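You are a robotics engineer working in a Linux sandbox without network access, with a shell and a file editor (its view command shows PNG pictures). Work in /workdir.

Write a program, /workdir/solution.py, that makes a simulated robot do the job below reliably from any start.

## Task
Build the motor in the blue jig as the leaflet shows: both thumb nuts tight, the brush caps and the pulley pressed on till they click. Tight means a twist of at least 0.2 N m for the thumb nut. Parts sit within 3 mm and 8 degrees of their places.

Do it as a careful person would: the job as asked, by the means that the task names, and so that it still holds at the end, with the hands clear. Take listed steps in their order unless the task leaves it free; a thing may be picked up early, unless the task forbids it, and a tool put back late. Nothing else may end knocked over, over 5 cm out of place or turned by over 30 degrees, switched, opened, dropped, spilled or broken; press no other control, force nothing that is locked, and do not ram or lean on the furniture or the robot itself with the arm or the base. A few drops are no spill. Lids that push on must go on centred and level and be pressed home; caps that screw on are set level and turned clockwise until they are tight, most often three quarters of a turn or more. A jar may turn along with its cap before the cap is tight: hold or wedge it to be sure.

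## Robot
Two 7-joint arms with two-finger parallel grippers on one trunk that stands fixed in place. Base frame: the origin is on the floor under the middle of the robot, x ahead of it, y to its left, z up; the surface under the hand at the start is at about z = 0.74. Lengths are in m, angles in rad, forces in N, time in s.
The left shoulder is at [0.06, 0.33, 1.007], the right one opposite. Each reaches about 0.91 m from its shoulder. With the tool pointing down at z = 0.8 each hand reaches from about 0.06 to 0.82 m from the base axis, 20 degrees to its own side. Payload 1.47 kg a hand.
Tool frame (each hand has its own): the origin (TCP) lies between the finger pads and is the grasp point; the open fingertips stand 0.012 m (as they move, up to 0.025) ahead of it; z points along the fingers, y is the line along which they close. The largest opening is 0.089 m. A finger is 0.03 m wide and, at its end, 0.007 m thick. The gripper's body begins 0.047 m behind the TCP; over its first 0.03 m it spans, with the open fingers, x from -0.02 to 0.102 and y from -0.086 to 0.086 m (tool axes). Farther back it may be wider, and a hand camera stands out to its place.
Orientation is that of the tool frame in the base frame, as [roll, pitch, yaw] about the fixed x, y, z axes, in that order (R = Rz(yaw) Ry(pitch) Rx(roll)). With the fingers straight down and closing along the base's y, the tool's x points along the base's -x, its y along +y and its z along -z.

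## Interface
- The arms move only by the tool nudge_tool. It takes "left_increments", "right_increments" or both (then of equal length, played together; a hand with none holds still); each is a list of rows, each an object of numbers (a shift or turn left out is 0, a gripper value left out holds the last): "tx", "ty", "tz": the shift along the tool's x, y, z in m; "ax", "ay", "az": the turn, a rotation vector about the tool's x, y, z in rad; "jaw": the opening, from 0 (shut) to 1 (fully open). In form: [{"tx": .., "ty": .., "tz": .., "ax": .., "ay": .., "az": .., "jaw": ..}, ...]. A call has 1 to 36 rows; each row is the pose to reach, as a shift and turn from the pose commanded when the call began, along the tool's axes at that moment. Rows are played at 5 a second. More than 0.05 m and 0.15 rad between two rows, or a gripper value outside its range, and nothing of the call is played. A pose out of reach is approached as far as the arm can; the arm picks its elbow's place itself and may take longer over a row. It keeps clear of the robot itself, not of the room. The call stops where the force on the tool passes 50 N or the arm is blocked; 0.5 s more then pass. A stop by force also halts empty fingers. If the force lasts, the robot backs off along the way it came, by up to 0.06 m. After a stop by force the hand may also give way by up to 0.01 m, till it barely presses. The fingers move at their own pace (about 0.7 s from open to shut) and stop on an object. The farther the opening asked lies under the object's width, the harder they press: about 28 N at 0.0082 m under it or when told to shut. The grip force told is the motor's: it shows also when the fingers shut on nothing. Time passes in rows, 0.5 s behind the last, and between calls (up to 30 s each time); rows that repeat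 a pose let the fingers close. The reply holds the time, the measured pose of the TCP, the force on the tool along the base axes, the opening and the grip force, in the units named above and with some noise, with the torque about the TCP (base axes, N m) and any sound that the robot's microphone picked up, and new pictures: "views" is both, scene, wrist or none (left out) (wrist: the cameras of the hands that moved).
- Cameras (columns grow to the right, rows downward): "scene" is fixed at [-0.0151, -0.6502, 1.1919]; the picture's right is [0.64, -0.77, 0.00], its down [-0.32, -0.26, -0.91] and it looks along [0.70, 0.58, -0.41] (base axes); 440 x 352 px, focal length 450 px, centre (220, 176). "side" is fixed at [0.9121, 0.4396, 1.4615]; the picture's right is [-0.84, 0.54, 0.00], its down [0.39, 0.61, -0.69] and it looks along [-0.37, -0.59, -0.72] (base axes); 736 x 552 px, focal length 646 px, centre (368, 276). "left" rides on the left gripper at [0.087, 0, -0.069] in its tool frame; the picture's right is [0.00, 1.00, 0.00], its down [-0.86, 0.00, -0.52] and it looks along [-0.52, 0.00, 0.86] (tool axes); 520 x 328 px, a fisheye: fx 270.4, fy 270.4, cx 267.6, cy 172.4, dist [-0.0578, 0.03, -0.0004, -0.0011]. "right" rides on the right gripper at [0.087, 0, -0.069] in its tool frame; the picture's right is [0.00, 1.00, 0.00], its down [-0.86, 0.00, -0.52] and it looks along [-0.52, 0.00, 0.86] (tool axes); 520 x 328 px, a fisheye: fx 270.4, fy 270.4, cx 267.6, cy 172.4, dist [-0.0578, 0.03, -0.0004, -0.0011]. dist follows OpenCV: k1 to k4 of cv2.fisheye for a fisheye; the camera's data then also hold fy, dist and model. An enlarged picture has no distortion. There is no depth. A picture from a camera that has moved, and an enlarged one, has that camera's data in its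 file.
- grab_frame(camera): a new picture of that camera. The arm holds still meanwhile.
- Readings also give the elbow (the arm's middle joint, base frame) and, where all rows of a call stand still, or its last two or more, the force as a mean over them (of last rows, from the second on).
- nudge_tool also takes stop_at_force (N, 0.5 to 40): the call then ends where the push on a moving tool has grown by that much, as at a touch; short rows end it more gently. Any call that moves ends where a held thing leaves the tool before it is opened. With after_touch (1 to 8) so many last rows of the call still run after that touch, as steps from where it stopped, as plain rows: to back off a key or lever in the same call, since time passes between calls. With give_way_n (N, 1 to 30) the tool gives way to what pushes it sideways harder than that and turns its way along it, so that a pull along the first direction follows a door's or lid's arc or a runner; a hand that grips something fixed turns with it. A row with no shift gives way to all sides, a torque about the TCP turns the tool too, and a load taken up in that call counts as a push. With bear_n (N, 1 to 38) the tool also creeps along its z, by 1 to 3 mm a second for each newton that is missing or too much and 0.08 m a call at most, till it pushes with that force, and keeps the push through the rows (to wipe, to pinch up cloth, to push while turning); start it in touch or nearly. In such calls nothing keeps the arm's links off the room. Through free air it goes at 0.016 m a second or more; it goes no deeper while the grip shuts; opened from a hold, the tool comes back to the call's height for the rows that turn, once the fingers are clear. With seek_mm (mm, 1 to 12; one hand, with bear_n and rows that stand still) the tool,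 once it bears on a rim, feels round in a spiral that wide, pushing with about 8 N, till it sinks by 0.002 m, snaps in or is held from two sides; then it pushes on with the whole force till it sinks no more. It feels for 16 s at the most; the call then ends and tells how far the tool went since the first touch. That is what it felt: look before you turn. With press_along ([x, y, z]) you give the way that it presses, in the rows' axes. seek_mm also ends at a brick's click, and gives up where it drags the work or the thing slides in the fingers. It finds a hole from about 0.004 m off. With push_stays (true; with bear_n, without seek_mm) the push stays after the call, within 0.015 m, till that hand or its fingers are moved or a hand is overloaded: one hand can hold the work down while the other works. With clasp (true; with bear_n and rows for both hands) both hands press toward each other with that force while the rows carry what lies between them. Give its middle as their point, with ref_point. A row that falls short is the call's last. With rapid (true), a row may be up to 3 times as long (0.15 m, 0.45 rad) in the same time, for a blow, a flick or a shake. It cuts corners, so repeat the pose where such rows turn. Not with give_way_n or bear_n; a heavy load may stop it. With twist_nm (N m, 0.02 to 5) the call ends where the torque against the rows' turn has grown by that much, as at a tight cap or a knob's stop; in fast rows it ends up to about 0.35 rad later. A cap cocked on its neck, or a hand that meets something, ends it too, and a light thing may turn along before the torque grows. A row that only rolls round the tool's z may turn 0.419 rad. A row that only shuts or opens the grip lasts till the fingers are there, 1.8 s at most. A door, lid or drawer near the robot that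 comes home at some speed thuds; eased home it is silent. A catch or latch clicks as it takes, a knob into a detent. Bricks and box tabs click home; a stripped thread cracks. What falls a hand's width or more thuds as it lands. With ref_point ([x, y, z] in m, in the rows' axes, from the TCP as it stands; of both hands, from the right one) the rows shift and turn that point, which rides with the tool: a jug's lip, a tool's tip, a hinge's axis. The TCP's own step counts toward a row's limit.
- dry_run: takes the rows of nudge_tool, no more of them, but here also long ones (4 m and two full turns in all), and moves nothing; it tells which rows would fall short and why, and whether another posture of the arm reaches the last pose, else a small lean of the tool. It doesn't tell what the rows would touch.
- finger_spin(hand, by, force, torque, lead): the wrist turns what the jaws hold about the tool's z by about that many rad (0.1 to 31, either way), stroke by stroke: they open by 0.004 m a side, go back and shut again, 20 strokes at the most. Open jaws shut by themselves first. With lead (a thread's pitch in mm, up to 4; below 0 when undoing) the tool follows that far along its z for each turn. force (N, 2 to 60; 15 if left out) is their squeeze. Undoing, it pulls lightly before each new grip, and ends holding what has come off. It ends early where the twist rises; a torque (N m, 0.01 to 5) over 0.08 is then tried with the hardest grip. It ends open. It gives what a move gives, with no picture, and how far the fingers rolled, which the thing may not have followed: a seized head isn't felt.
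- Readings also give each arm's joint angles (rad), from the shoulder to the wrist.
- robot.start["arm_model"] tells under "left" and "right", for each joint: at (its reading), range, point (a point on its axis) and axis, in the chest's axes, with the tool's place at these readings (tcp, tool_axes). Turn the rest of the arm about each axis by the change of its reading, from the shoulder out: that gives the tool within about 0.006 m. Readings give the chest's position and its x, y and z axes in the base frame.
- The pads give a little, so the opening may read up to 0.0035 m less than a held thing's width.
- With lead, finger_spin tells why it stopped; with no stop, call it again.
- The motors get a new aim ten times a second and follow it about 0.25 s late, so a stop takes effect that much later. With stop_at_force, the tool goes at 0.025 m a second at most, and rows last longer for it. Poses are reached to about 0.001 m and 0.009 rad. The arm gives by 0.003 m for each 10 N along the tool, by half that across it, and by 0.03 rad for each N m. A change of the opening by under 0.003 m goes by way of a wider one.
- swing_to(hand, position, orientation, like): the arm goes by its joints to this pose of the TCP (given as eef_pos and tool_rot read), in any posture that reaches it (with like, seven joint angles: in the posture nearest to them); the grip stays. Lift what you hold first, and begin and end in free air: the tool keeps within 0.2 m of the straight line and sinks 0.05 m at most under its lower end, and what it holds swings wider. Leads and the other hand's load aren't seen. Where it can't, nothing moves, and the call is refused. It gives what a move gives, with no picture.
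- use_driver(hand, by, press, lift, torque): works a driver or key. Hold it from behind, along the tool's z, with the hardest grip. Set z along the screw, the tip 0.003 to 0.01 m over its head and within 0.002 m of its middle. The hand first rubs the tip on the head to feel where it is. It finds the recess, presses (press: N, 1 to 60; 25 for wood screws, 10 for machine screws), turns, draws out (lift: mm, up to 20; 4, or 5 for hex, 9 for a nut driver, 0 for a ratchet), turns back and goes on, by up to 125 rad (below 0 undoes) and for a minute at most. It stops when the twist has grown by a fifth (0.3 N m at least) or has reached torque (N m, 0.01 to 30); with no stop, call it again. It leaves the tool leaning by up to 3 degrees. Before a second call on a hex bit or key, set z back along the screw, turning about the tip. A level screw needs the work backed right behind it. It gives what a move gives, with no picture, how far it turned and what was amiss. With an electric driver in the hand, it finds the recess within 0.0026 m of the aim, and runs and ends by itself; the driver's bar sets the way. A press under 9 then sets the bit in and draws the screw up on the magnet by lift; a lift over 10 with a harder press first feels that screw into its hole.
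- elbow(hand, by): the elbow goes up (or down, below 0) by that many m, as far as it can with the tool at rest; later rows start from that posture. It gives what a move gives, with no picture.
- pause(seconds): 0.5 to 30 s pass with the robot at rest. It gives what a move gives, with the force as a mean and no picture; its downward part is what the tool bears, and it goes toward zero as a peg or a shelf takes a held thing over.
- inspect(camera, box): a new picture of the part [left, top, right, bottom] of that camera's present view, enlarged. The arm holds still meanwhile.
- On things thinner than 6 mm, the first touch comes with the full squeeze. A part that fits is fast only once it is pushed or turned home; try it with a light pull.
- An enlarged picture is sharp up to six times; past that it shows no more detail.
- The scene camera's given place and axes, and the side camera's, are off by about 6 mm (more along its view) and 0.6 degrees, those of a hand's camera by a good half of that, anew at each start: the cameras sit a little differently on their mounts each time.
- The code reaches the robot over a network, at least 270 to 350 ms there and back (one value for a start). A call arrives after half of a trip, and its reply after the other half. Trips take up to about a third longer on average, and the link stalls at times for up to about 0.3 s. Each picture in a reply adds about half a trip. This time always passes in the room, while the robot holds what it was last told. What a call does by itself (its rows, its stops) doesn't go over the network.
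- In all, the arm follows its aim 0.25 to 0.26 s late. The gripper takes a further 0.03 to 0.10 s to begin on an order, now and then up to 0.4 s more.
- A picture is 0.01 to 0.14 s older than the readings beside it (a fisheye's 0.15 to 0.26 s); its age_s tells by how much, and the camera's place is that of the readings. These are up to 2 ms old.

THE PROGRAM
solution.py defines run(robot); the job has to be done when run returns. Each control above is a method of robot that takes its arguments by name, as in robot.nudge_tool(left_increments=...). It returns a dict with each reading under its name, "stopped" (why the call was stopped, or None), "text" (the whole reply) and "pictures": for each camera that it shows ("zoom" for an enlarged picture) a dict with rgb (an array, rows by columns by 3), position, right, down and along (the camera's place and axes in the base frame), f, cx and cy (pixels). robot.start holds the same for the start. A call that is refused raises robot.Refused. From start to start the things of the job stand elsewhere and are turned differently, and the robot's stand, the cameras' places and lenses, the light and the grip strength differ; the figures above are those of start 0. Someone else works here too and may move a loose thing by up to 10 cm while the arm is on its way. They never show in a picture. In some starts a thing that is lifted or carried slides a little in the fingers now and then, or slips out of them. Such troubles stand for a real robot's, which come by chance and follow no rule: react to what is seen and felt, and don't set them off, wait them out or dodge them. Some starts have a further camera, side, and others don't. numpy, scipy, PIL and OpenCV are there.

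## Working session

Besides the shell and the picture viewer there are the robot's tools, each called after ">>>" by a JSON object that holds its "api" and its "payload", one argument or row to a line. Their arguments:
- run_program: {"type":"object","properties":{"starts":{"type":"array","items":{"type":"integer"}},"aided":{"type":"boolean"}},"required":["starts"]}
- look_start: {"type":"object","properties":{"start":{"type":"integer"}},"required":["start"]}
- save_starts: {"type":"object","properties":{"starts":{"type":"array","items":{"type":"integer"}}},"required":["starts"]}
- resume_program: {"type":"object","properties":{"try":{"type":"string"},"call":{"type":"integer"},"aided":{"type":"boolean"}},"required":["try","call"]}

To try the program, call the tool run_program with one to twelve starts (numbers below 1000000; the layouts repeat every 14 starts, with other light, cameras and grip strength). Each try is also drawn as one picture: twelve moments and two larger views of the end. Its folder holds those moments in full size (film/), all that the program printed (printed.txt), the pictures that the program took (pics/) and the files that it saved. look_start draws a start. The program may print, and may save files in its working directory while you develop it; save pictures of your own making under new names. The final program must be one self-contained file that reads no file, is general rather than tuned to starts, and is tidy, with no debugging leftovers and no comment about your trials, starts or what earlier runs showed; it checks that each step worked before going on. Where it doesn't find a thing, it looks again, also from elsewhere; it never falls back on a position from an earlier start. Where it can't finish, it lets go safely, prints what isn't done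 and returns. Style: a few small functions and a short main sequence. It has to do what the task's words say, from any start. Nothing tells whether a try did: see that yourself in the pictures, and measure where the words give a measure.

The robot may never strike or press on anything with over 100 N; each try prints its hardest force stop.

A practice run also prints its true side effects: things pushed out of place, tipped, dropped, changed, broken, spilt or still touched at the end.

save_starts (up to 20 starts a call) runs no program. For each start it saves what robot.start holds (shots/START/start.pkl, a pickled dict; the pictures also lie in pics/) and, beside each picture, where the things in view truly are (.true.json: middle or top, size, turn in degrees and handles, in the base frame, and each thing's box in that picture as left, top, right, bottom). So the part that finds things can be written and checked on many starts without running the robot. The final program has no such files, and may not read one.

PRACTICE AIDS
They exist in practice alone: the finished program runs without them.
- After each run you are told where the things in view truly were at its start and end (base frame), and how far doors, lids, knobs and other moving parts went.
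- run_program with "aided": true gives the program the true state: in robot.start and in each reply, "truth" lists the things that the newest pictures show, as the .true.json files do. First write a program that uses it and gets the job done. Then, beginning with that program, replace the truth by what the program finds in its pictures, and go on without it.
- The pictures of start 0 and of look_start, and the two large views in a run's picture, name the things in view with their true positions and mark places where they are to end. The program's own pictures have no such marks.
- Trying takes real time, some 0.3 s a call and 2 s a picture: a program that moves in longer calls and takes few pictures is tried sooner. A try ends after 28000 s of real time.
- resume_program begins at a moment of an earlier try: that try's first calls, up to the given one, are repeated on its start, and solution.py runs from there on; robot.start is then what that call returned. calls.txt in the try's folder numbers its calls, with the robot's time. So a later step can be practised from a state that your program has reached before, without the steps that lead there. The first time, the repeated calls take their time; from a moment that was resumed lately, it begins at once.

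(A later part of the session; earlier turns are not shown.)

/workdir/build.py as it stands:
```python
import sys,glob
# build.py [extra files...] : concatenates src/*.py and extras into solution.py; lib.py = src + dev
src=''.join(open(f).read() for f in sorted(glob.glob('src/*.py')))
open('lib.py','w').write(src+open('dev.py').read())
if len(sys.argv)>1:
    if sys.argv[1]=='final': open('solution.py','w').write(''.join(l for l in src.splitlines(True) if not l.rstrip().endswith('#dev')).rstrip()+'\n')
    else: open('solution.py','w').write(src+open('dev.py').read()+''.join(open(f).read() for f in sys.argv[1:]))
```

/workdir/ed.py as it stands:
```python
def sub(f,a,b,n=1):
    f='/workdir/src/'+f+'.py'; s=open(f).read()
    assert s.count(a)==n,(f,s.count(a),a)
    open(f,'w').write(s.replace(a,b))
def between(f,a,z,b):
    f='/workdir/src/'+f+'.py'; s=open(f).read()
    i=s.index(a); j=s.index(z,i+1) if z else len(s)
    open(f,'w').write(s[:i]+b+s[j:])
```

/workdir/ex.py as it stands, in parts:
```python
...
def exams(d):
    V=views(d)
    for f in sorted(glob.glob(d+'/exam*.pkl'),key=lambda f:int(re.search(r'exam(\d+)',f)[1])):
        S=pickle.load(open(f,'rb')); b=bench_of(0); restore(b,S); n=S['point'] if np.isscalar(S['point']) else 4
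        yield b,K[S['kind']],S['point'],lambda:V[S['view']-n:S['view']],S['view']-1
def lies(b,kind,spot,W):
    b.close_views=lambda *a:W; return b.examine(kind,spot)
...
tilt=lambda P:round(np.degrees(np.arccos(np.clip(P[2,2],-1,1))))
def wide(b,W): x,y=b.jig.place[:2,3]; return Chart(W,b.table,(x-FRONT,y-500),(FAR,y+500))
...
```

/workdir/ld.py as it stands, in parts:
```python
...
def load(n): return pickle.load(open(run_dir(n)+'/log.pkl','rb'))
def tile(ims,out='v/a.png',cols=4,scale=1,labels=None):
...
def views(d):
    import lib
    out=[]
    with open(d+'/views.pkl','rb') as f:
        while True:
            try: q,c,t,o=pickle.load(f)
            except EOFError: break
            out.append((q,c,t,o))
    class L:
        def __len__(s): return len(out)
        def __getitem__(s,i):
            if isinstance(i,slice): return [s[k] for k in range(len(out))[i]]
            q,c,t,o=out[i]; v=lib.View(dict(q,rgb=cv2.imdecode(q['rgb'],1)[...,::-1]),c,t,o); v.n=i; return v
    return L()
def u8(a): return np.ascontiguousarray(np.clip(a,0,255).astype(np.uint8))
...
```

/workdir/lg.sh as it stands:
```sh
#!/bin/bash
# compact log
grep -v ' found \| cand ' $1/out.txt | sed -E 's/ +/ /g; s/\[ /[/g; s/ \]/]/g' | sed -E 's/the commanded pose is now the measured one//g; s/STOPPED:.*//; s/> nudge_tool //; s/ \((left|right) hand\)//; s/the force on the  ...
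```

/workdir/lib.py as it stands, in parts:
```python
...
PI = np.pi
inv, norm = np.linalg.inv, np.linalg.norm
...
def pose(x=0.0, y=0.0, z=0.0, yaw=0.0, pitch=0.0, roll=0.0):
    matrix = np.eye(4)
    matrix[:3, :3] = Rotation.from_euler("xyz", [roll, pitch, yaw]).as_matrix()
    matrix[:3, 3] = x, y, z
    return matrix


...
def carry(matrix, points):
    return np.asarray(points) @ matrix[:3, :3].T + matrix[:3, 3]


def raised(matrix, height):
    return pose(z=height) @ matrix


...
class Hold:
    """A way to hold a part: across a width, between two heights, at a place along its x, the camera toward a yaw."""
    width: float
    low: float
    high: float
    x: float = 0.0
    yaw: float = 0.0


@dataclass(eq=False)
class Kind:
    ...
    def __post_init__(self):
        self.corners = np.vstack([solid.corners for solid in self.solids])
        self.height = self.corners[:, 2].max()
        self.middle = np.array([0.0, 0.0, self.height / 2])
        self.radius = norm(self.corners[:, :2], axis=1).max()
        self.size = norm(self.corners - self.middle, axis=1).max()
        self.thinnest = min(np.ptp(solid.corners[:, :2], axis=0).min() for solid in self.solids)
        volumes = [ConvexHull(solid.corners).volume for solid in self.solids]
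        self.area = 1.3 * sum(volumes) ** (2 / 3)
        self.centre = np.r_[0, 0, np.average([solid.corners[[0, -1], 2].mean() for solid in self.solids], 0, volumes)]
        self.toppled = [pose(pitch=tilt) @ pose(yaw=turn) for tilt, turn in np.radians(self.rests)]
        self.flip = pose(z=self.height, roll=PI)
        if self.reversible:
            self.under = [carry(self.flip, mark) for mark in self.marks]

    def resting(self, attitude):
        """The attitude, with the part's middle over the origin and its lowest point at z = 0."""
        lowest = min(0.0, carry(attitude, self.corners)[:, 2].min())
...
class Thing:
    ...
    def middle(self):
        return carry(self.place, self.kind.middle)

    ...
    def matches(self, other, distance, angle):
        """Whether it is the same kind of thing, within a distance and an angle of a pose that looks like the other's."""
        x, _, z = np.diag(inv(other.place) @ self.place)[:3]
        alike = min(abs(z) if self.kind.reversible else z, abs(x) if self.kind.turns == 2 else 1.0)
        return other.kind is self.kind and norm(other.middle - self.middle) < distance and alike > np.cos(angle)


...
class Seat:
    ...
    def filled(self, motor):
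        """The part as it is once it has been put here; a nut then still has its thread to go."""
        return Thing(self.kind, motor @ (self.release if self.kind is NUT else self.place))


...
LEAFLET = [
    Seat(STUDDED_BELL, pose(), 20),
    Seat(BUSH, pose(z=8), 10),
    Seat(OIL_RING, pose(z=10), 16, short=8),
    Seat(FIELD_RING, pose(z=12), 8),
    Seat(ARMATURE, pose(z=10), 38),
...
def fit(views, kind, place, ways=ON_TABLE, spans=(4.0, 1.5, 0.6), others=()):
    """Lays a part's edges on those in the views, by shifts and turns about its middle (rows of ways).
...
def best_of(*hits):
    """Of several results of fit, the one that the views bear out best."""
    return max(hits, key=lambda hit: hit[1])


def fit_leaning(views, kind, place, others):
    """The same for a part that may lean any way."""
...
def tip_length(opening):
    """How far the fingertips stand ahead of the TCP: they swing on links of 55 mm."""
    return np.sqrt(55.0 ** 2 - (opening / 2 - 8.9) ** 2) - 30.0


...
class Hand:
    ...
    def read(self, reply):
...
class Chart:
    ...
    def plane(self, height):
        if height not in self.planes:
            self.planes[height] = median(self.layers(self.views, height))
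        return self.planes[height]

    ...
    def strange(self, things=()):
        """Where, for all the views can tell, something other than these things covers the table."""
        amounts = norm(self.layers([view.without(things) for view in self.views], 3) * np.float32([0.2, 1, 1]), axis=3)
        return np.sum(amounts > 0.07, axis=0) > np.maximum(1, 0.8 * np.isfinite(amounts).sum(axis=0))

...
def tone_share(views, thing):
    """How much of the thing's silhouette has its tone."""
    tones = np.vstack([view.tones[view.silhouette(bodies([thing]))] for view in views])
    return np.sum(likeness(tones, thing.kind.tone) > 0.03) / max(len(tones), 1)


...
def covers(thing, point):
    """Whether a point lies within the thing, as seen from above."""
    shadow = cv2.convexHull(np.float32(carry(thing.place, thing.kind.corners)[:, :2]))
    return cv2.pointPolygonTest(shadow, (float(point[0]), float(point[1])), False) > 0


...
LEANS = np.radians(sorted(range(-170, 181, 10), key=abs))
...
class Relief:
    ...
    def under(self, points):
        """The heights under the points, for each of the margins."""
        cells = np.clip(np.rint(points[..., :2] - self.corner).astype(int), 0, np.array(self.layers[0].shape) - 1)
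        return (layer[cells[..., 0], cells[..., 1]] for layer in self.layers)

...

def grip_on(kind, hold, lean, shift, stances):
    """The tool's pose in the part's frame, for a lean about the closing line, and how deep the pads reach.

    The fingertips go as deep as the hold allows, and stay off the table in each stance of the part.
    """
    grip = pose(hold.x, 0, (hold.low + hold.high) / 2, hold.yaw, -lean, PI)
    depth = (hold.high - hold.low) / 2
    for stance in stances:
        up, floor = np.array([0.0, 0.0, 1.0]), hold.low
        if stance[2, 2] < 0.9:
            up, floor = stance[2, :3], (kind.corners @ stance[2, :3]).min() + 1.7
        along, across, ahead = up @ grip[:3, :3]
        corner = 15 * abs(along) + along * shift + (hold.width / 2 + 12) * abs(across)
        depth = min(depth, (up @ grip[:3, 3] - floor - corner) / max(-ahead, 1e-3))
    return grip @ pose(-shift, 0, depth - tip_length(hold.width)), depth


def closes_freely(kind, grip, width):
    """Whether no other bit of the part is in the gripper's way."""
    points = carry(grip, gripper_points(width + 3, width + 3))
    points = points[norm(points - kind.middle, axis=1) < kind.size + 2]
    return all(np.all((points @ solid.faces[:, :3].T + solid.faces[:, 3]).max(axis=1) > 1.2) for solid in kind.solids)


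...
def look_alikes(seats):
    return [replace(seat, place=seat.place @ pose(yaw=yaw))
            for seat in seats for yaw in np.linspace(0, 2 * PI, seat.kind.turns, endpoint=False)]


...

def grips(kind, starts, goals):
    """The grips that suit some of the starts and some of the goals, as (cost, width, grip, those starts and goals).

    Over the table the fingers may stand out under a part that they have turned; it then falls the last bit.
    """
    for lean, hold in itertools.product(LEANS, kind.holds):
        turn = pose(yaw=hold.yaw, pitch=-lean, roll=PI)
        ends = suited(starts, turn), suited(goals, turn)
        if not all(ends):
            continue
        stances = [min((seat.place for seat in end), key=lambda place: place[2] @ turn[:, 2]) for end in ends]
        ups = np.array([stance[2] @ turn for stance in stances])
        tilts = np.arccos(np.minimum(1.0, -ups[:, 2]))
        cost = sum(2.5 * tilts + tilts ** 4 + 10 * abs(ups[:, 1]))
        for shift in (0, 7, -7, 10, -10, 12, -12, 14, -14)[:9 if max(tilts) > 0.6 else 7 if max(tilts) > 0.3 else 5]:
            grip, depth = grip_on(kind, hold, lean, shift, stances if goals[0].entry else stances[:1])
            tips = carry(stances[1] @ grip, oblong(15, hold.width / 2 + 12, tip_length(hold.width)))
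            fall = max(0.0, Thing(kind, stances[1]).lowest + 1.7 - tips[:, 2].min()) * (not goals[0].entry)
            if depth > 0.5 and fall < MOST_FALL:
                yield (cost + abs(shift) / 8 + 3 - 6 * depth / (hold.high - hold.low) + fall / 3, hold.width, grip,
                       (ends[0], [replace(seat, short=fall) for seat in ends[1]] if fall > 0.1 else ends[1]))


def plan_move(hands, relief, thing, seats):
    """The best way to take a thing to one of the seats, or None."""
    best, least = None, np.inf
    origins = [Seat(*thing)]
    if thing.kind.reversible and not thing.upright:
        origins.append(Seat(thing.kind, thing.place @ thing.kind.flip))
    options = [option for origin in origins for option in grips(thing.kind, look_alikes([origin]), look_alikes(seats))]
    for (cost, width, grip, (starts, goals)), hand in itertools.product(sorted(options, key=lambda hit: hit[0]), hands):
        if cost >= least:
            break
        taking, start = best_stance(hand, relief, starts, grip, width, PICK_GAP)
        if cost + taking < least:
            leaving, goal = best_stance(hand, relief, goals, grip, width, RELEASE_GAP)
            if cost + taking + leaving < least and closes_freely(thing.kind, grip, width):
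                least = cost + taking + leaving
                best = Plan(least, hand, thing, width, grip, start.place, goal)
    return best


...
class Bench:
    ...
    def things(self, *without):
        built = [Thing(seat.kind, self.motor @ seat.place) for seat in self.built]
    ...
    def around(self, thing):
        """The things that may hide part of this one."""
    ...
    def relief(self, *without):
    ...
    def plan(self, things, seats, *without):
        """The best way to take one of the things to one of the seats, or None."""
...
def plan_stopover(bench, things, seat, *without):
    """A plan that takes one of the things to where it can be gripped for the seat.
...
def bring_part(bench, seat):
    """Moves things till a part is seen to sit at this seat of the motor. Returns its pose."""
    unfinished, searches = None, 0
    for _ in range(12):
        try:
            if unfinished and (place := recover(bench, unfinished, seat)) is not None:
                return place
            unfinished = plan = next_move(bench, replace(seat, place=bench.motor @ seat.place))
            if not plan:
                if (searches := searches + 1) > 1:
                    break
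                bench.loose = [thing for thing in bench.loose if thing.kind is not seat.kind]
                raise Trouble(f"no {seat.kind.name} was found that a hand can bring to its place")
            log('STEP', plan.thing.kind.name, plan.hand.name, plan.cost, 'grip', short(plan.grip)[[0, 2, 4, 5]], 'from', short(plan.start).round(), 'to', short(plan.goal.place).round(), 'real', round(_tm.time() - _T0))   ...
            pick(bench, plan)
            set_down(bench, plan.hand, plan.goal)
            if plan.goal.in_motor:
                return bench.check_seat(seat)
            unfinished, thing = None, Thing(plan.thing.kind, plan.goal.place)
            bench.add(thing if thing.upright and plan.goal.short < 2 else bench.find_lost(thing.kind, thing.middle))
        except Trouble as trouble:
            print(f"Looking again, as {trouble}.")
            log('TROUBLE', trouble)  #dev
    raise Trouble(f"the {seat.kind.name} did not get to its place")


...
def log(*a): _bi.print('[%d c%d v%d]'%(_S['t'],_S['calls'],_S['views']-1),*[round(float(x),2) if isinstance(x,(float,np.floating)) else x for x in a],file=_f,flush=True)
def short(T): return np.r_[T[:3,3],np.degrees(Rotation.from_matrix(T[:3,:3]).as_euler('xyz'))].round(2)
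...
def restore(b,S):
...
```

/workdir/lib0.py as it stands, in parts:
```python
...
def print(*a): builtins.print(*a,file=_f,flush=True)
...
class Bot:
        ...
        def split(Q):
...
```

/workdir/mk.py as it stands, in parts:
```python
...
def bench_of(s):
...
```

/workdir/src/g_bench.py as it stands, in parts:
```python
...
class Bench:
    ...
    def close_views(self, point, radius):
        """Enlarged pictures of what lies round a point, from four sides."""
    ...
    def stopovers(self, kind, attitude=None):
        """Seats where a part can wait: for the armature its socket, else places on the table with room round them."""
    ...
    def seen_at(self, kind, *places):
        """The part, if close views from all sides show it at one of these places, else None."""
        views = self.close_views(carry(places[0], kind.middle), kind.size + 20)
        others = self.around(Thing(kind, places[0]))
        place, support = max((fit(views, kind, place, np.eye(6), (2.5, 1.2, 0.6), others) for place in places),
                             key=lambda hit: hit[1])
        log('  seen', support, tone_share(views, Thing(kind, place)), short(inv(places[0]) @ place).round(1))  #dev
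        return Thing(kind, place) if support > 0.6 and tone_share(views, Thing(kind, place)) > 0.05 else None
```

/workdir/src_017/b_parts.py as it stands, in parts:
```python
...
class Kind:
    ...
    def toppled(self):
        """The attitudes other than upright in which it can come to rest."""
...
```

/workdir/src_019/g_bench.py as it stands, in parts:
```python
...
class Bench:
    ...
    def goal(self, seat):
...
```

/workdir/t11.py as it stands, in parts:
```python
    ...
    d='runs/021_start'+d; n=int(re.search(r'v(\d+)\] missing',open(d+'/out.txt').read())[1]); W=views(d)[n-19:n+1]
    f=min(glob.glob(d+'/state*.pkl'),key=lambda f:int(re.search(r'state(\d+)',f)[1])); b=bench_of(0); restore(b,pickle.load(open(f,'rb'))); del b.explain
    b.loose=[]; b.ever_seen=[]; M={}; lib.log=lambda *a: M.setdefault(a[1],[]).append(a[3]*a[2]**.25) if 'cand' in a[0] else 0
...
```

```bash
cd /workdir && cat > t.py <<'E'
from ld import *
ims=[];lab=[]
for s,ns in ((7,(55,57)),(13,(61,63)),(5,(286,288))):
    V=views('runs/033_start%d'%s)
    for n in ns: ims.append(cv2.resize(u8(V[n].rgb),(330,330))); lab.append('%d v%d'%(s,n))
tile(ims,cols=3,labels=lab)
E
python3 t.py; grep -h ' seen ' runs/0[23]*/out.txt | grep -v TROUBLE | sed -E 's/ +/ /g; s/^\[[^]]*\] seen//' | sort -rn | head -40 | paste - -
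```

```text
 0.94 0.57 [-0.1 0.4 -0.7 0. 0.2 0.4]	 0.92 0.69 [ 0.9 0.9 -0.6 0.4 0.1 2.3]
 0.87 0.79 [ 0.2 0.8 -0.9 -0.1 0. -0. ]	 0.86 0.41 [-0.9 0.5 -1. 1.8 1.9 0.1]
 0.82 0.66 [-0.5 -0.1 -0.2 -1.8 0.5 -0. ]	 0.78 0.8 [ 0.5 2. -1. 0.3 -0.1 0. ]
 0.75 0.48 [ 1.4 -0.6 7.6 0.5 0.8 0. ]	 0.7 0.32 [-0.7 1.5 -0.1 0.2 -0.1 -0. ]
 0.68 0.88 [-0.3 -0.2 -0.2 -0.6 0.2 -0. ]	 0.66 0.02 [ 1.6 -3. -4.3 -11.6 1. 0.4]
 0.62 0.0 [-0.8 0.8 -3.8 18.6 11.9 2.5]	 0.6 0.23 [ 0.1 1. -0.4 -0. 0.6 -0. ]
 0.58 0.58 [-0.9 -0.5 -2.8 -4.9 6.5 -0.7]	 0.55 0.5 [-1.3 1.6 6.5 -9.3 -5.6 0.7]
 0.48 0.0 [-2. 3.4 -4.3 10.6 6.1 0.3]	 0.48 0.0 [ -3.7 -6.5 -3.9 -16.6 8.9 -1.4]
 0.44 0.18 [ 1.8 -2.7 8.2 -0.6 -5.6 0. ]	 0.42 0.18 [ 1.7 -1.4 -1.4 -10.7 -15.5 2. ]
 0.41 0.0 [ 0.7 -1.4 -4.3 -2.3 -0.8 0.2]	 0.4 0.14 [-1.1 0.9 -2.4 0.1 3.4 -0.1]
 0.4 0.01 [ 2.6 -1.6 1.7 0.7 -0.4 -0. ]	 0.36 0.19 [ 2.1 1.1 3. 4.1 -12.7 -0.4]
 0.36 0.0 [-1.9 2. -0.5 5.1 8.7 0.4]	 0.35 0.16 [ 1.7 2.8 0.5 0.8 2.8 -0. ]
 0.34 0.18 [ 2.1 -0.5 3.4 4.1 -12.8 -0.1]	 0.31 0.16 [ 4.7 0.1 -0.2 6.7 -8.7 -0.2]
 0.3 0.0 [ 0.8 -2.6 3.2 -0.5 2.8 -0. ]	 0.25 0.0 [-1.3 2.8 -1.4 3.3 -4. -0.1]
 0.24 0.0 [ -2.1 -2.8 -0.7 -10.6 -3. 0.3]	 0.23 0.02 [ 2. -2. -3.5 -0.3 2.2 0. ]
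 0.21 0.2 [-4.8 -0.5 -2.5 0.1 3.7 0. ]	 0.2 0.0 [-0.2 4.3 -2.2 5.9 -1.8 -0.2]
 0.19 0.19 [ 1.8 0.8 -2.4 1. -0.6 -0. ]	 0.19 0.0 [-1.9 1.4 0.3 4.1 -1.6 0. ]
 0.18 0.0 [-2.4 0.9 0.6 1.7 1.9 0.1]	 0.15 0.0 [-1.6 3.5 -0.3 5.5 -2.1 1.1]
```

View /workdir/v/a.png

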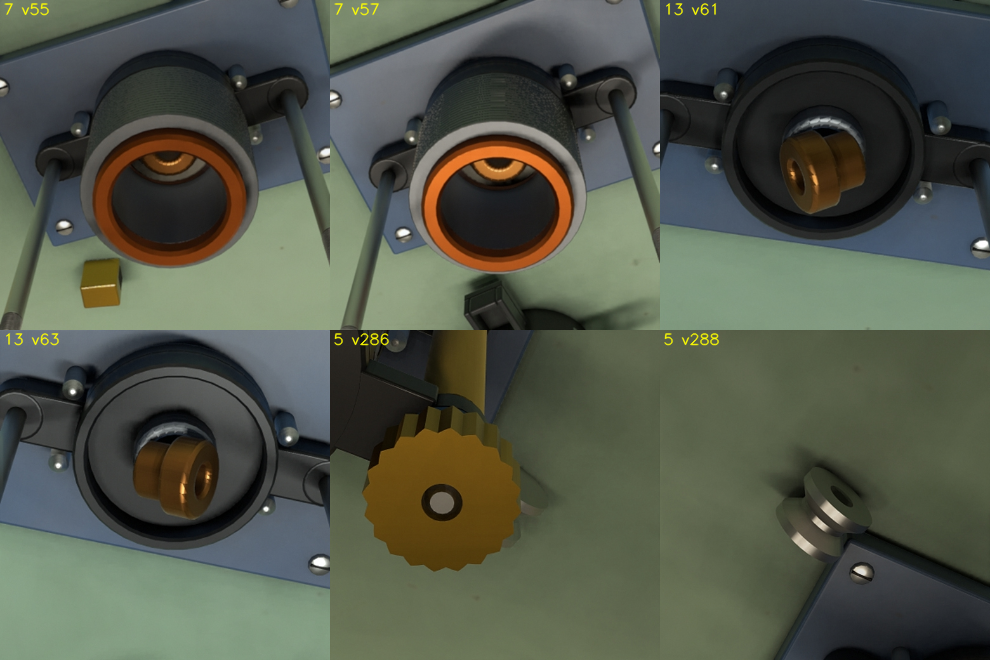

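```bash
cd /workdir && cat mock.py | head -40; cat nw.py; cat > t.py <<'E'
from ex import *
ims=[];lab=[]
for s,want in ((3,99),(9,236),(5,104),(11,99)):
    for b,kind,p,W,n in exams('runs/033_start%d'%s):
        if n==want:
            c=wide(b,W()); t=c.plane(20); im=u8(np.dstack([t[...,0]*100+150+t[...,1]*100,t[...,0]*100+150,t[...,0]*100+150-t[...,2]*100]))
            st=c.strange(b.things()); im[st&~ndimage.binary_erosion(st)]=(255,0,0)
            ims.append(im[::-1,::-1].copy()); lab.append(s)
V=views('runs/033_start9')
ims.append(np.hstack([cv2.resize(u8(V[n].rgb),(250,250)) for n in (65,66)])); ims.append(np.hstack([cv2.resize(u8(V[n].rgb),(250,250)) for n in (67,68)])); lab+=['','']
tile(ims,cols=2,labels=lab)
E
OMP_NUM_THREADS=1 python3 t.py
```

```text
# offline: the whole sequence on a kinematic stand-in, with true vision
from mk import *
K={k.name:k for k in PARTS+[SOCKET,JIG]}
class Mock:
    class Refused(Exception): pass
    def __init__(s,b):
        s.b=b; s.T={h.name:h.tool.copy() for h in b.hands}; s.w={h.name:h.wrist_at(h.tool) for h in b.hands}; s.o={h.name:88.7 for h in b.hands}; s.t=0; s.n=0; s.width=0; s.spun=0; s.warn=[]; s.fail=None
    def reply(s,stopped=None,text=''):
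        r=dict(stopped=stopped,text=text)
        for h in s.b.hands:
            n=h.name; r[n+'_eef_pos']=s.T[n][:3,3]/1e3; r[n+'_tool_rot']=Rotation.from_matrix(s.T[n][:3,:3]).as_euler('xyz'); r[n+'_gripper_width']=s.o[n]/1e3
            r[n+'_wrist_force']=r[n+'_torque']=[0,0,0]; r[n+'_joint angles']=[0,0,0,0,0,0,h.side*s.w[n]]
        return r
    def nudge_tool(s,**k):
        h=[h for h in s.b.hands if h.name+'_increments' in k][0]; n=h.name; rows=k[n+'_increments']; assert 0<len(rows)<=36,len(rows)
        T0=P=s.T[n]; s.n+=1; s.t+=.85; rel=s.b.relief(*s.skip)
        for r in rows:
            T=T0@twist(np.array([r[q] for q in ROW_KEYS])*[1e3,1e3,1e3,1,1,1]); d=untwist(inv(P)@T)
            assert norm(d[:3])<=50 and (norm(d[3:])<=.15 or norm(d[:5])<1e-6 and abs(d[5])<=.419),d
            s.w[n]+=wrap(h.wrist_at(T)-s.w[n]); s.t+=max(.2,norm(d[:3])/25*('stop_at_force' in k)); P=T
            if abs(s.w[n])>3.15: s.warn.append('wrist%.1f'%s.w[n])
            if h.stretch(T)>648: s.warn.append('stretch')
            if 'jaw' in r: s.o[n]=r['jaw']*88.7 or s.width
            if not rel.room(carry(T,gripper_points(round(s.o[n]),round(s.o[n])))) and 'stop_at_force' not in k and len(rows)>2 and abs(d[2])+abs(d[0])>4: s.warn.append('hit:'+s.step)
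        s.T[n]=T
        if 'twist_nm' in k:
            s.spun+=1
            if s.spun%7==0: return s.reply('twist')
        return s.reply(text='heard: snap')
class V:
    def __init__(s,t): s.tool=t
def look(h,point=None,radius=0): h.robot.t+=.6; h.robot.pics+=1; return V(h.tool)
def world(s):
    b=bench_of(s); b.corner,b.ground,t=pickle.load(open('v/w%d.pkl'%s,'rb')); t=[Thing(K[n],p) for n,p in t]
    b.jig=t[-1]; b.loose=t[:-1]; b.table=b.jig.place[2,3]; b.motor=raised(b.jig.place,10); return b
if __name__=='__main__':
  lib.fit=lambda views,kind,place,*a,**k:(place,.9); Hand.look=look; lib._S['curve']=0
  pk=lib.pick
  for s in map(int,sys.argv[1:]):
    b=world(s); m=Mock(b); m.pics=0; m.skip=[]; out=[]; t0=time.time()
# offline: rank of the true place among the spots of every recorded search
from ex import *
lib.log=lambda *a:0
for d in sys.argv[1:]:
    L=open(d+'/out.txt').read().split('\n'); out=[]
    for b,kind,p,W,n in exams(d):
        if np.size(p)>2: continue
        ref=None; i=[k for k,l in enumerate(L) if ' v%d] '%n in l and 'news' in l]
        for l in L[i[0]:] if i else ():
            if 'STEP' in l or 'TROUBLE' in l: break
            m=re.search(r'lost ([\d.]+) \(array\(\[(.*?)\]',l)
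            if m and float(m[1])>.55: ref=np.array(eval(m[2])); break
        N=b.news(wide(b,W()),kind,21) if np.size(p)==1 else b.news(Chart(W(),b.table,np.maximum(p-150,b.corner),p+150),kind,140)
        D=[(round(float(m),1),round(norm((q-ref)[:2]))) for m,q in N[:3]] if ref is not None else fm(N[:2])
        out.append('.' if ref is not None and D and D[0][1]<max(4,kind.size/4) else ' %d:%s:%s '%(n,kind.name[-6:],str(D).replace(' ','')))
    print(d[5:],''.join(out),flush=True)
```

View /workdir/v/a.png

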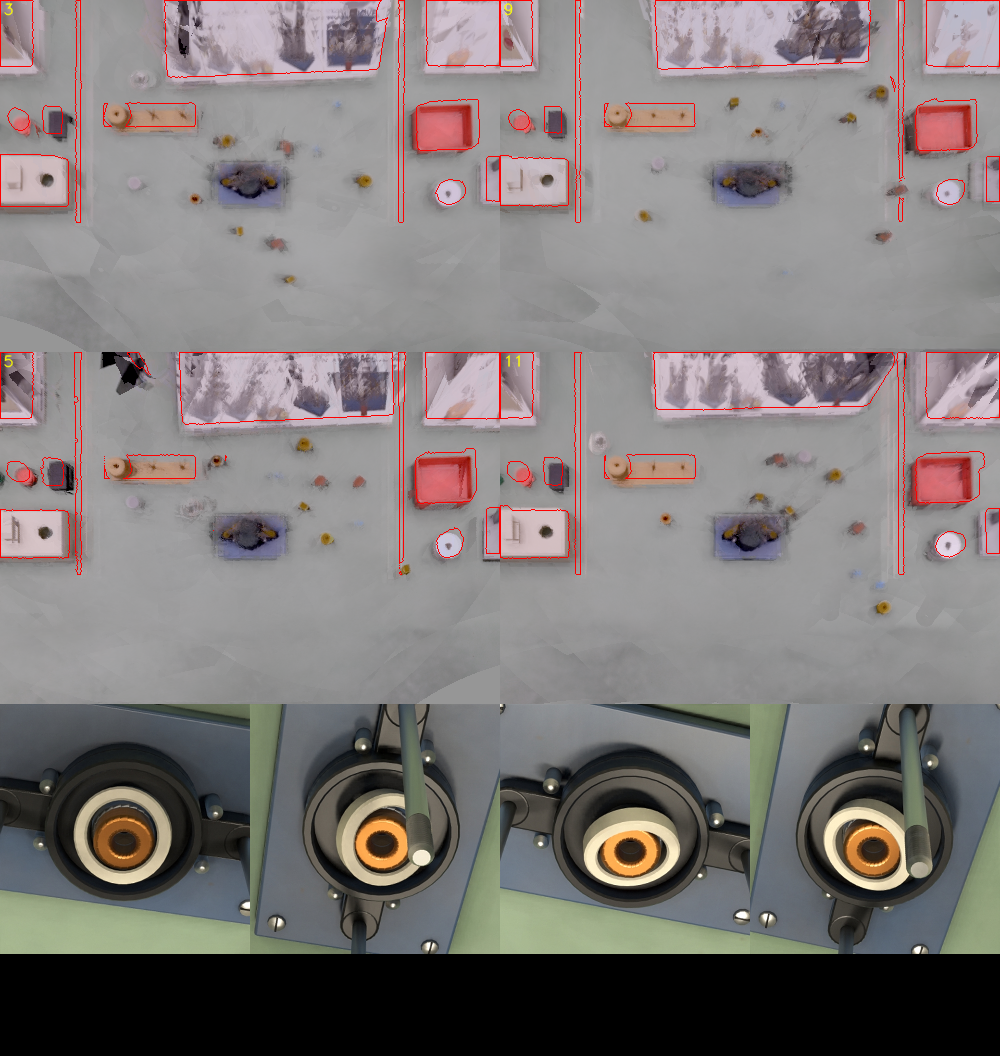

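```bash
cd /workdir && cat > t.py <<'E'
from ld import *
tile([u8(views('runs/033_start%d'%s)[n].rgb) for s,n in ((3,95),(9,230),(5,100),(11,95))],cols=4,scale=.5,labels=[3,9,5,11])
E
python3 t.py; cat plant.py; ./lg.sh runs/033_start13 | cut -c1-150 | tail -n +90 | grep -v ' lean \| at \[\| sight\| held\|missing\|closer\| load' | sed -n '1,12p;/passed its limit/,+3p' | head -30; ./lg.sh runs/033_start13 | cut -c1-150 | grep -B8 -m1 'passed its'
```

```text
# offline: righting plans for toppled parts in a recorded world
from mock import *
lib.log=lambda *a:None
s=int(sys.argv[1]); rng=np.random.default_rng(s)
for kind in [K[n] for n in K if any(a in n for a in sys.argv[2:])] or PARTS:
  for rest,att in zip(kind.rests,kind.toppled):
    b=world(s); stage=[q.kind for q in LEAFLET].index(kind); b.built=LEAFLET[:stage]
    for q in LEAFLET[:stage+1]: b.loose.remove([t for t in b.loose if t.kind is q.kind][0])
    b.loose=[t for t in b.loose if not covers(b.jig,t.middle)]; rel=b.relief()
    while True:
        T=pose(rng.uniform(330,700),b.jig.place[1,3]+rng.uniform(-250,250),b.table,rng.uniform(0,7))@kind.resting(att)
        if rel.room(carry(raised(T,1),kind.corners)*[1,1,0]+[0,0,b.table+1])>=2: break
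    b.loose.append(Thing(kind,T)); out=[]; t0=time.time()
    for _ in range(5):
        th=b.loose[-1]; seat=replace(LEAFLET[stage],place=b.motor@LEAFLET[stage].place)
        p=b.plan([th],[seat]) or plan_stopover(b,[th],seat)
        if not p: out.append('NONE'); break
        out.append('%s%.0f l%.0f>%s f%.0f'%(p.hand.name[0],p.cost,np.degrees(np.arccos(-(p.start@p.grip)[2,2])),'M' if p.goal.in_motor else round(np.degrees(np.arccos(np.clip(p.goal.place[2,2],-1,1)))),p.goal.short))
        if p.goal.in_motor: break
        b.loose[-1]=Thing(kind,p.goal.place)
    print(kind.name,rest,T[:2,3].round(),' | '.join(out),round(time.time()-t0),'s',flush=True)
[747 c307 v136] miss [15.02 7.94 -22.17 -2.54 -0.85 -0.02] [-7.6 -7.3 35.2]
[753 c310 v137] miss [16.48 4.61 -20.83 -2.4 -0.93 -0.34] [-4.6 -3.5 38.5]
[753 c310 v137] TROUBLE the bronze bush does not go in
[762 c314 v138] down -2.11 [-0.46 -0.37] [0.1 0.8 -0.5]
[790 c325 v142] news [(1.0, [443.0, 93.0, 750.0]), (0.99, [564.0, 5.0, 778.0])]
[808 c333 v146] lost 0.82 (array([442., 93., 749.]), 1)
[808 c333 v146] STEP bronze bush left 1.74 grip [0. 36.26 0. 0.] from [442. 93. 740. 1. 1. -30.] to [565. 5. 758. 0. 0. -75.] real 1030
[841 c342 v149] miss [0.61 -1.97 -8.19 -0.06 0.14 -0.23] [-3.9 1. 11.1]
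[847 c345 v150] miss [5.25 -5.9 -25.68 0.75 3.41 0.09] [-0.7 1.1 30.2]
[853 c348 v151] miss [2.9 -7.92 -25.28 0.63 3.59 0.08] [-0.5 -0.1 32.]
[853 c348 v151] TROUBLE the bronze bush does not go in
[856 c349 v151] miss [3.92 1.85 4.1 0.13 -0.09 -0.23] [-0.9 0. -1.6]
[1084 c436 v181] ['row 14: the force on the tool passed its limit at 52 N (the readings are from after the stop); '] 
[1084 c436 v181] TROUBLE the left hand was row 14: the force on the tool passed its limit at 52 N (the readings are from after the stop); 
[1095 c440 v182] down 4.53 [0.46 -0.05] [0.1 -0.4 -0.1]
[1121 c451 v186] news [(1.42, [495.0, 147.0, 748.0]), (0.63, [560.0, 8.0, 784.0])]
[1232 c491 v198] ['row 11: the force on the tool passed its limit at 50 N (the readings are from after the stop); '] 
[1232 c491 v198] TROUBLE the right hand was row 11: the force on the tool passed its limit at 50 N (the readings are from after the stop); 
[1242 c495 v199] down 0.53 [-1.16 1.15] [0.4 -0.2 -0.2]
[1272 c506 v203] news [(1.84, [441.0, 87.0, 748.0]), (0.82, [561.0, 5.0, 784.0])]
[1047 c421 v177] down 1.42 [-0.84 0.65] [0.2 -0.5 3.2]
[1050 c423 v177] STEP bronze bush left 1.65 grip [0. 36.26 0. 0.] from [498. 141. 740. 0. 0. -30.] to [565. 5. 758. 0. 0. 75.] real 1316
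[1061 c426 v178] sight 0.98 [0.31 0.3 0. 0. 0. 0.]
[1064 c427 v178] at [-0.64 -1.43 -0.02 0.09 -0.11 0.19]
[1065 c429 v179] held 22.2 0.99 [0.88 0.41 0.08 -0.08 -0.11 0.2]
[1074 c432 v180] load 0.96 [-0.04 -0.05 -0. 0. 0. 0.] slid 0.97 [-1.07 0.05 -0.87 0.06 0.77 0.]
[1077 c433 v180] miss [-0.39 0.94 -7.2 -0.57 -0.29 -0.09] [-1. 1.5 12.7]
[1079 c435 v181] load 0.56 [0.83 0.02 0. -0. 0. -0.] slid 0.77 [-7.59 0.01 9.64 -1.17 40.73 -1.83]
[1084 c436 v181] ['row 14: the force on the tool passed its limit at 52 N (the readings are from after the stop); '] 
```

View /workdir/v/a.png

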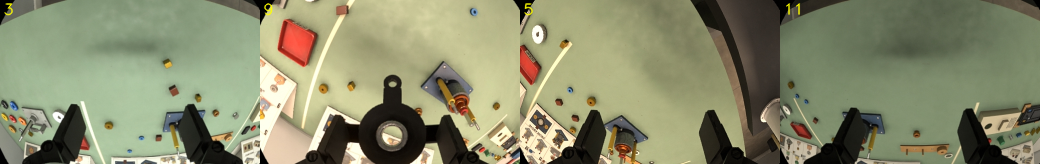

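```bash
cd /workdir && cp -r src src_033 && python3 - <<'E'
from ed import *
sub('b_parts','''    x: float = 0.0
    yaw: float = 0.0
''','''    x: float = 0.0
    yaw: float = 0.0
    endwise: bool = False       # by its two ends instead, for a part that has rolled against something
''')
sub('b_parts','''            self.under = [carry(self.flip, mark) for mark in self.marks]
''','''            self.under = [carry(self.flip, mark) for mark in self.marks]
        if self.holds and self.turns > 2 and self.height < 60:
            self.holds.append(Hold(self.height, self.middle[2] - self.radius, self.middle[2] + self.radius, endwise=True))
''')
between('f_plan','def grip_on(','def closes_freely','''def turns_for(hold):
    """How the tool may be turned against the part: it may lean about its closing line."""
    return [pose(roll=PI / 2)] if hold.endwise else [pose(yaw=hold.yaw, pitch=-lean, roll=PI) for lean in LEANS]


def grip_on(kind, hold, turn, shift, stances, ledge):
    """The tool's pose in the part's frame, and how deep the pads reach.

    The fingertips go as deep as the hold allows. They stay off the table in each stance of the part, and in the first
    also off a ledge of the given height.
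    """
    grip = pose(hold.x, 0, (hold.low + hold.high) / 2) @ turn
    depth = (hold.high - hold.low) / 2
    for stance, rise in zip(stances, (ledge, 0.0)):
        up, floor = np.array([0.0, 0.0, 1.0]), hold.low
        if stance[2, 2] < 0.9 or rise + 1.7 > floor:
            up, floor = stance[2, :3], (kind.corners @ stance[2, :3]).min() + rise + 1.7
        along, across, ahead = up @ grip[:3, :3]
        corner = 15 * abs(along) + along * shift + (hold.width / 2 + 12) * abs(across)
        depth = min(depth, (up @ grip[:3, 3] - floor - corner) / max(-ahead, 1e-3))
    return grip @ pose(-shift, 0, depth - tip_length(hold.width)), depth


''')
sub('f_plan','def grips(kind, starts, goals):','def grips(kind, starts, goals, ledges):')
sub('f_plan','''    for lean, hold in itertools.product(LEANS, kind.holds):
        turn = pose(yaw=hold.yaw, pitch=-lean, roll=PI)
''','''    for hold, turn in ((hold, turn) for hold in kind.holds for turn in turns_for(hold)):
''')
sub('f_plan','''10 * abs(ups[:, 1]))
        for shift in (0, 7, -7, 10, -10, 12, -12, 14, -14)[:9 if max(tilts) > 0.6 else 7 if max(tilts) > 0.3 else 5]:
            grip, depth = grip_on(kind, hold, lean, shift, stances if goals[0].entry else stances[:1])
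''','''10 * abs(ups[:, 1])) + 2 * hold.endwise
        shifts = (0, 7, -7, 10, -10, 12, -12, 14, -14)[:9 if max(tilts) > 0.6 else 7 if max(tilts) > 0.3 else 5]
        for shift, ledge in itertools.product(shifts, ledges):
            grip, depth = grip_on(kind, hold, turn, shift, stances if goals[0].entry else stances[:1], ledge)
''')
sub('f_plan','''    options = [option for origin in origins for option in grips(thing.kind, look_alikes([origin]), look_alikes(seats))]
''','''    beside = list(relief.under(carry(thing.place, thing.kind.corners)))[1]
    ledge = max(beside[beside < thing.middle[2]], default=0.0) - thing.lowest
    options = [option for origin in origins
               for option in grips(thing.kind, look_alikes([origin]), look_alikes(seats), [0.0] + [ledge] * bool(ledge > 0.7))]
''')
E
python3 build.py; cat > t.py <<'E'
from ex import *
lib.log=lambda *a:0
def chain(b,th,stage):
    b.loose.append(th); out=[]; t0=time.time(); kind=th.kind
    for _ in range(5):
        th=b.loose[-1]; seat=replace(LEAFLET[stage],place=b.motor@LEAFLET[stage].place)
        p=b.plan([th],[seat]) or plan_stopover(b,[th],seat)
        if not p: out.append('NONE'); break
        out.append('%s%.1f w%.0f l%.0f>%s f%.0f'%(p.hand.name[0],p.cost,p.width,np.degrees(np.arccos(-(p.start@p.grip)[2,2])),'M' if p.goal.in_motor else tilt(p.goal.place),p.goal.short))
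        if p.goal.in_motor: break
        b.loose[-1]=Thing(kind,p.goal.place)
    return ' | '.join(out)+' %ds'%(time.time()-t0)
if __name__=='__main__':
  for s,want in ((13,64),(5,289)):
    for b,kind,p,W,n in exams('runs/033_start%d'%s):
        if n==want:
            sup,th=lies(b,kind,p,W()); print(s,sup,th.middle,tilt(th.place),chain(b,th,len(b.built)))
E
cp t.py ch.py
cat > sn.py <<'E'
from ch import *
for f in sorted(glob.glob('runs/0[23]*/out.txt')):
    d=f[:-8]; L=open(f).read().split('\n'); V=None
    for i,l in enumerate(L):
        m=re.match(r'\[\d+ c(\d+) v(\d+)\] +seen ([\d.]+)',l)
        if not m or not os.path.exists(d+'/views.pkl'): continue
        c,n=int(m[1]),int(m[2]); st=[q for q in (int(re.search(r'state(\d+)',g)[1]) for g in glob.glob(d+'/state*.pkl')) if q<=c]
        if not st: continue
        V=V or views(d); b=bench_of(0); restore(b,pickle.load(open(d+'/state%d.pkl'%max(st),'rb'))); seat=LEAFLET[len(b.built)]; kind=seat.kind; W=V[n-3:n+1]
        part=seat.filled(b.motor); P=[part.place,b.motor@raised(seat.place,seat.short)]; O=b.around(part)
        a=best_of(*(fit(W,kind,p,np.eye(6),(2.5,1.2,.6),O) for p in P)); e=best_of(*(fit_leaning(W,kind,p,O) for p in [part.place,b.motor@raised(seat.place,min(seat.entry,8))]))
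        nxt=[re.sub(r'.*lost |array| ','',q)[:34] for q in L[i:i+60] if ' lost ' in q][:1]
        print(d[5:],n,kind.name[-8:],*['%.2f/%.2f d%.1f t%d |'%(s,tone_share(W,Thing(kind,p)),norm(Thing(kind,p).middle-part.middle),tilt(p)) for p,s in (a,e)],*nxt,flush=True)
E
sed -i '1a import os' sn.py; (OMP_NUM_THREADS=1 python3 ch.py &  OMP_NUM_THREADS=1 timeout 560 python3 sn.py; wait)
```

```text
021_start46 57 armature 0.29/0.20 d3.2 t2 | 0.29/0.21 d5.8 t0 | 0.73(([550.,97.,757.]),90)
021_start46 238 artridge 0.15/0.00 d3.2 t4 | 0.18/0.00 d7.7 t4 | 0.82(([604.,3.,760.]),1)
021_start51 45 nze bush 0.46/0.00 d6.1 t15 | 0.57/0.00 d11.7 t31 | 0.8(([616.,223.,749.]),71)
021_start51 85 d sleeve 0.30/0.00 d4.7 t3 | 0.37/0.00 d6.2 t0 | 0.86(([565.,226.,746.]),90)
021_start53 49 oil ring 0.48/0.19 d8.6 t5 | 0.71/0.27 d9.6 t39 | 0.93(([473.,7.,744.]),0)
021_start53 123 humb nut 0.21/0.00 d2.3 t10 | 0.33/0.01 d8.4 t32 | 0.6(([504.,-194.,746.]),180)
13 0.9095501849803694 [563.63   4.65 774.7 ] 63 NONE 6s
5 0.883853686397554 [610.49 131.03 751.71] 90 l7.6 w16 l45>90 f0 | r9.6 w24 l40>0 f5 | l1.3 w24 l0>M f2 12s
021_start53 137 humb nut 0.22/0.00 d2.3 t8 | 0.34/0.01 d7.8 t36 | 0.73(([690.,-272.,747.]),0)
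021_start53 151 humb nut 0.20/0.00 d2.4 t4 | 0.35/0.02 d10.0 t42 | 0.71(([603.,-196.,747.]),1)
021_start54 122 humb nut 0.26/0.00 d4.6 t14 | 0.30/0.00 d15.2 t43 | 0.1(([745.,-314.,750.]),159)
021_start55 94 d sleeve 0.23/0.02 d5.2 t2 | 0.30/0.00 d9.4 t1 | 0.84(([614.,146.,746.]),90)
021_start55 223 pulley 0.46/0.15 d2.6 t11 | 0.48/0.17 d9.5 t9 | 0.91(([543.,-112.,748.]),180)
021_start57 114 humb nut 0.25/0.00 d1.5 t10 | 0.31/0.00 d11.7 t19 | 0.64(([526.,58.,746.]),179)
031_start72 80 oil ring 0.35/0.16 d4.2 t11 | 0.50/0.15 d11.4 t29 | 0.9(([691.,97.,750.]),0)
031_start77 91 d sleeve 0.44/0.01 d3.0 t0 | 0.48/0.01 d4.1 t0 | 0.0None
031_start79 57 armature 0.21/0.18 d3.1 t1 | 0.32/0.20 d4.0 t27 | 0.72(([481.,24.,757.]),90)
031_start79 94 oil ring 0.40/0.17 d3.5 t2 | 0.42/0.19 d6.9 t19 | 0.89(([688.,174.,750.]),1)
031_start79 108 oil ring 0.38/0.18 d3.6 t13 | 0.42/0.21 d8.1 t23 | 0.92(([622.,85.,744.]),1)
031_start81 45 nze bush 0.53/0.00 d4.5 t10 | 0.61/0.00 d4.7 t39 | 0.91(([515.,102.,749.]),180)
032_start84 90 oil ring 0.39/0.19 d2.7 t11 | 0.49/0.17 d10.2 t23 | 0.87(([666.,-1.,747.]),12)
032_start85 101 k washer 0.38/0.00 d2.2 t10 | 0.43/0.00 d4.6 t10 | 1.0(([439.,-203.,744.]),0)
032_start89 140 artridge 0.68/0.01 d4.2 t13 | 0.74/0.02 d8.0 t14 | 0.1(([508.,-247.,750.]),93)
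033_start0 50 oil ring 0.86/0.41 d1.3 t3 | 0.87/0.41 d1.3 t3 | 0.76(([593.,152.,766.]),1)
033_start0 74 t collar 0.62/0.00 d4.5 t22 | 0.67/0.00 d6.4 t27 | 1.01(([448.,-172.,744.]),0)
033_start11 57 armature 0.70/0.32 d1.5 t0 | 0.70/0.32 d1.5 t0 | 0.0None
033_start11 235 nze bush 0.84/0.65 d0.9 t1 | 0.85/0.65 d0.5 t2 | 0.9(([491.,-329.,744.]),0)
033_start11 264 humb nut 0.69/0.88 d0.3 t1 | 0.71/0.88 d0.4 t0 |
033_start13 48 nze bush 0.61/0.55 d2.7 t9 | 0.62/0.54 d3.4 t7 | 0.0None
033_start5 77 d sleeve 0.87/0.79 d1.2 t0 | 0.87/0.79 d1.2 t0 | 0.08(([904.,272.,765.]),178)
033_start5 251 artridge 0.94/0.58 d0.8 t0 | 0.96/0.58 d0.9 t1 |
033_start5 272 rush cap 0.92/0.66 d1.4 t0 | 0.91/0.66 d1.3 t1 | 0.89(([610.,131.,752.]),90)
033_start5 281 pulley 0.51/0.16 d2.3 t19 | 0.50/0.18 d3.6 t16 | 0.89(([610.,131.,752.]),90)
033_start7 58 eld ring 0.61/0.23 d1.2 t1 | 0.59/0.23 d1.4 t0 | 0.0None
033_start9 45 nze bush 0.55/0.00 d4.8 t15 | 0.56/0.00 d7.2 t18 | 0.0None
033_start9 68 oil ring 0.56/0.50 d7.0 t12 | 0.88/0.51 d6.8 t21 | 0.31(([702.,135.,849.]),90)
033_start9 168 oil ring 0.73/0.48 d7.7 t1 | 0.74/0.47 d7.7 t1 | 0.84(([424.,284.,766.]),0)
033_start9 204 d sleeve 0.78/0.80 d2.2 t0 | 0.80/0.80 d2.2 t0 | 0.21(([891.,-257.,801.]),64)
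```

```bash
cd /workdir && python3 - <<'E'
from ed import *
between('g_bench','        """The part, if close views from all sides show it at one','        log(\'  seen\'','@@')
s=open('src/g_bench.py').read(); i=s.index('@@')
s=s[:i]+'''        """The part, if close views from all sides show it at one of these places or plainly cocked there, else None."""
        views = self.close_views(carry(places[0], kind.middle), kind.size + 20)
        others = self.around(Thing(kind, places[0]))
        for place in places:
            straight = fit(views, kind, place, np.eye(6), (2.5, 1.2, 0.6), others)
            for found, support in straight, fit_leaning(views, kind, place, others):
                thing = Thing(kind, found)
                log('  seen', support, tone_share(views, thing), short(inv(place) @ found).round(1))  #dev
                if support > (0.5 if thing.matches(Thing(kind, place), 2.5, 0.07) else 0.75) and tone_share(views, thing) > 0.1:
                    return thing
        return None


'''
open('src/g_bench.py','w').write(s)
sub('h_work','''                bench.loose = [thing for thing in bench.loose if thing.kind is not seat.kind]
''','''                bench.loose = [thing for thing in bench.loose if thing.kind is not seat.kind or covers(bench.jig, thing.middle)]
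''')
E
python3 build.py; cat > t.py <<'E'
from ch import *
for b,kind,p,W,n in exams('runs/033_start13'):
    if n==64:
        sup,th=lies(b,kind,p,W()); b.loose.append(th); seat=replace(LEAFLET[1],place=b.motor@LEAFLET[1].place); rel=b.relief()
        for att in [None]+kind.toppled[:2]:
            S=b.stopovers(kind,att); print('att',att is None,len(S),S[0].place[:2,3],S[-1].place[:2,3])
            p=b.plan([th],S); print(' to',p and p.cost)
            print(' on',[(q:=plan_move(b.hands,rel,Thing(kind,s.place),[seat])) and round(q.cost,1) for s in S[:3]])
E
OMP_NUM_THREADS=1 python3 t.py
```

```text
att True 3 [437.92  85.34] [485.92 137.34]
 to 8.94608942422541
 on [None, None, None]
att False 36 [428.92  85.34] [478.12 141.84]
 to 3.829886607476565
 on [None, None, None]
att False 36 [429.31  85.34] [478.46 141.65]
 to 3.0283520506188335
 on [None, None, None]
```

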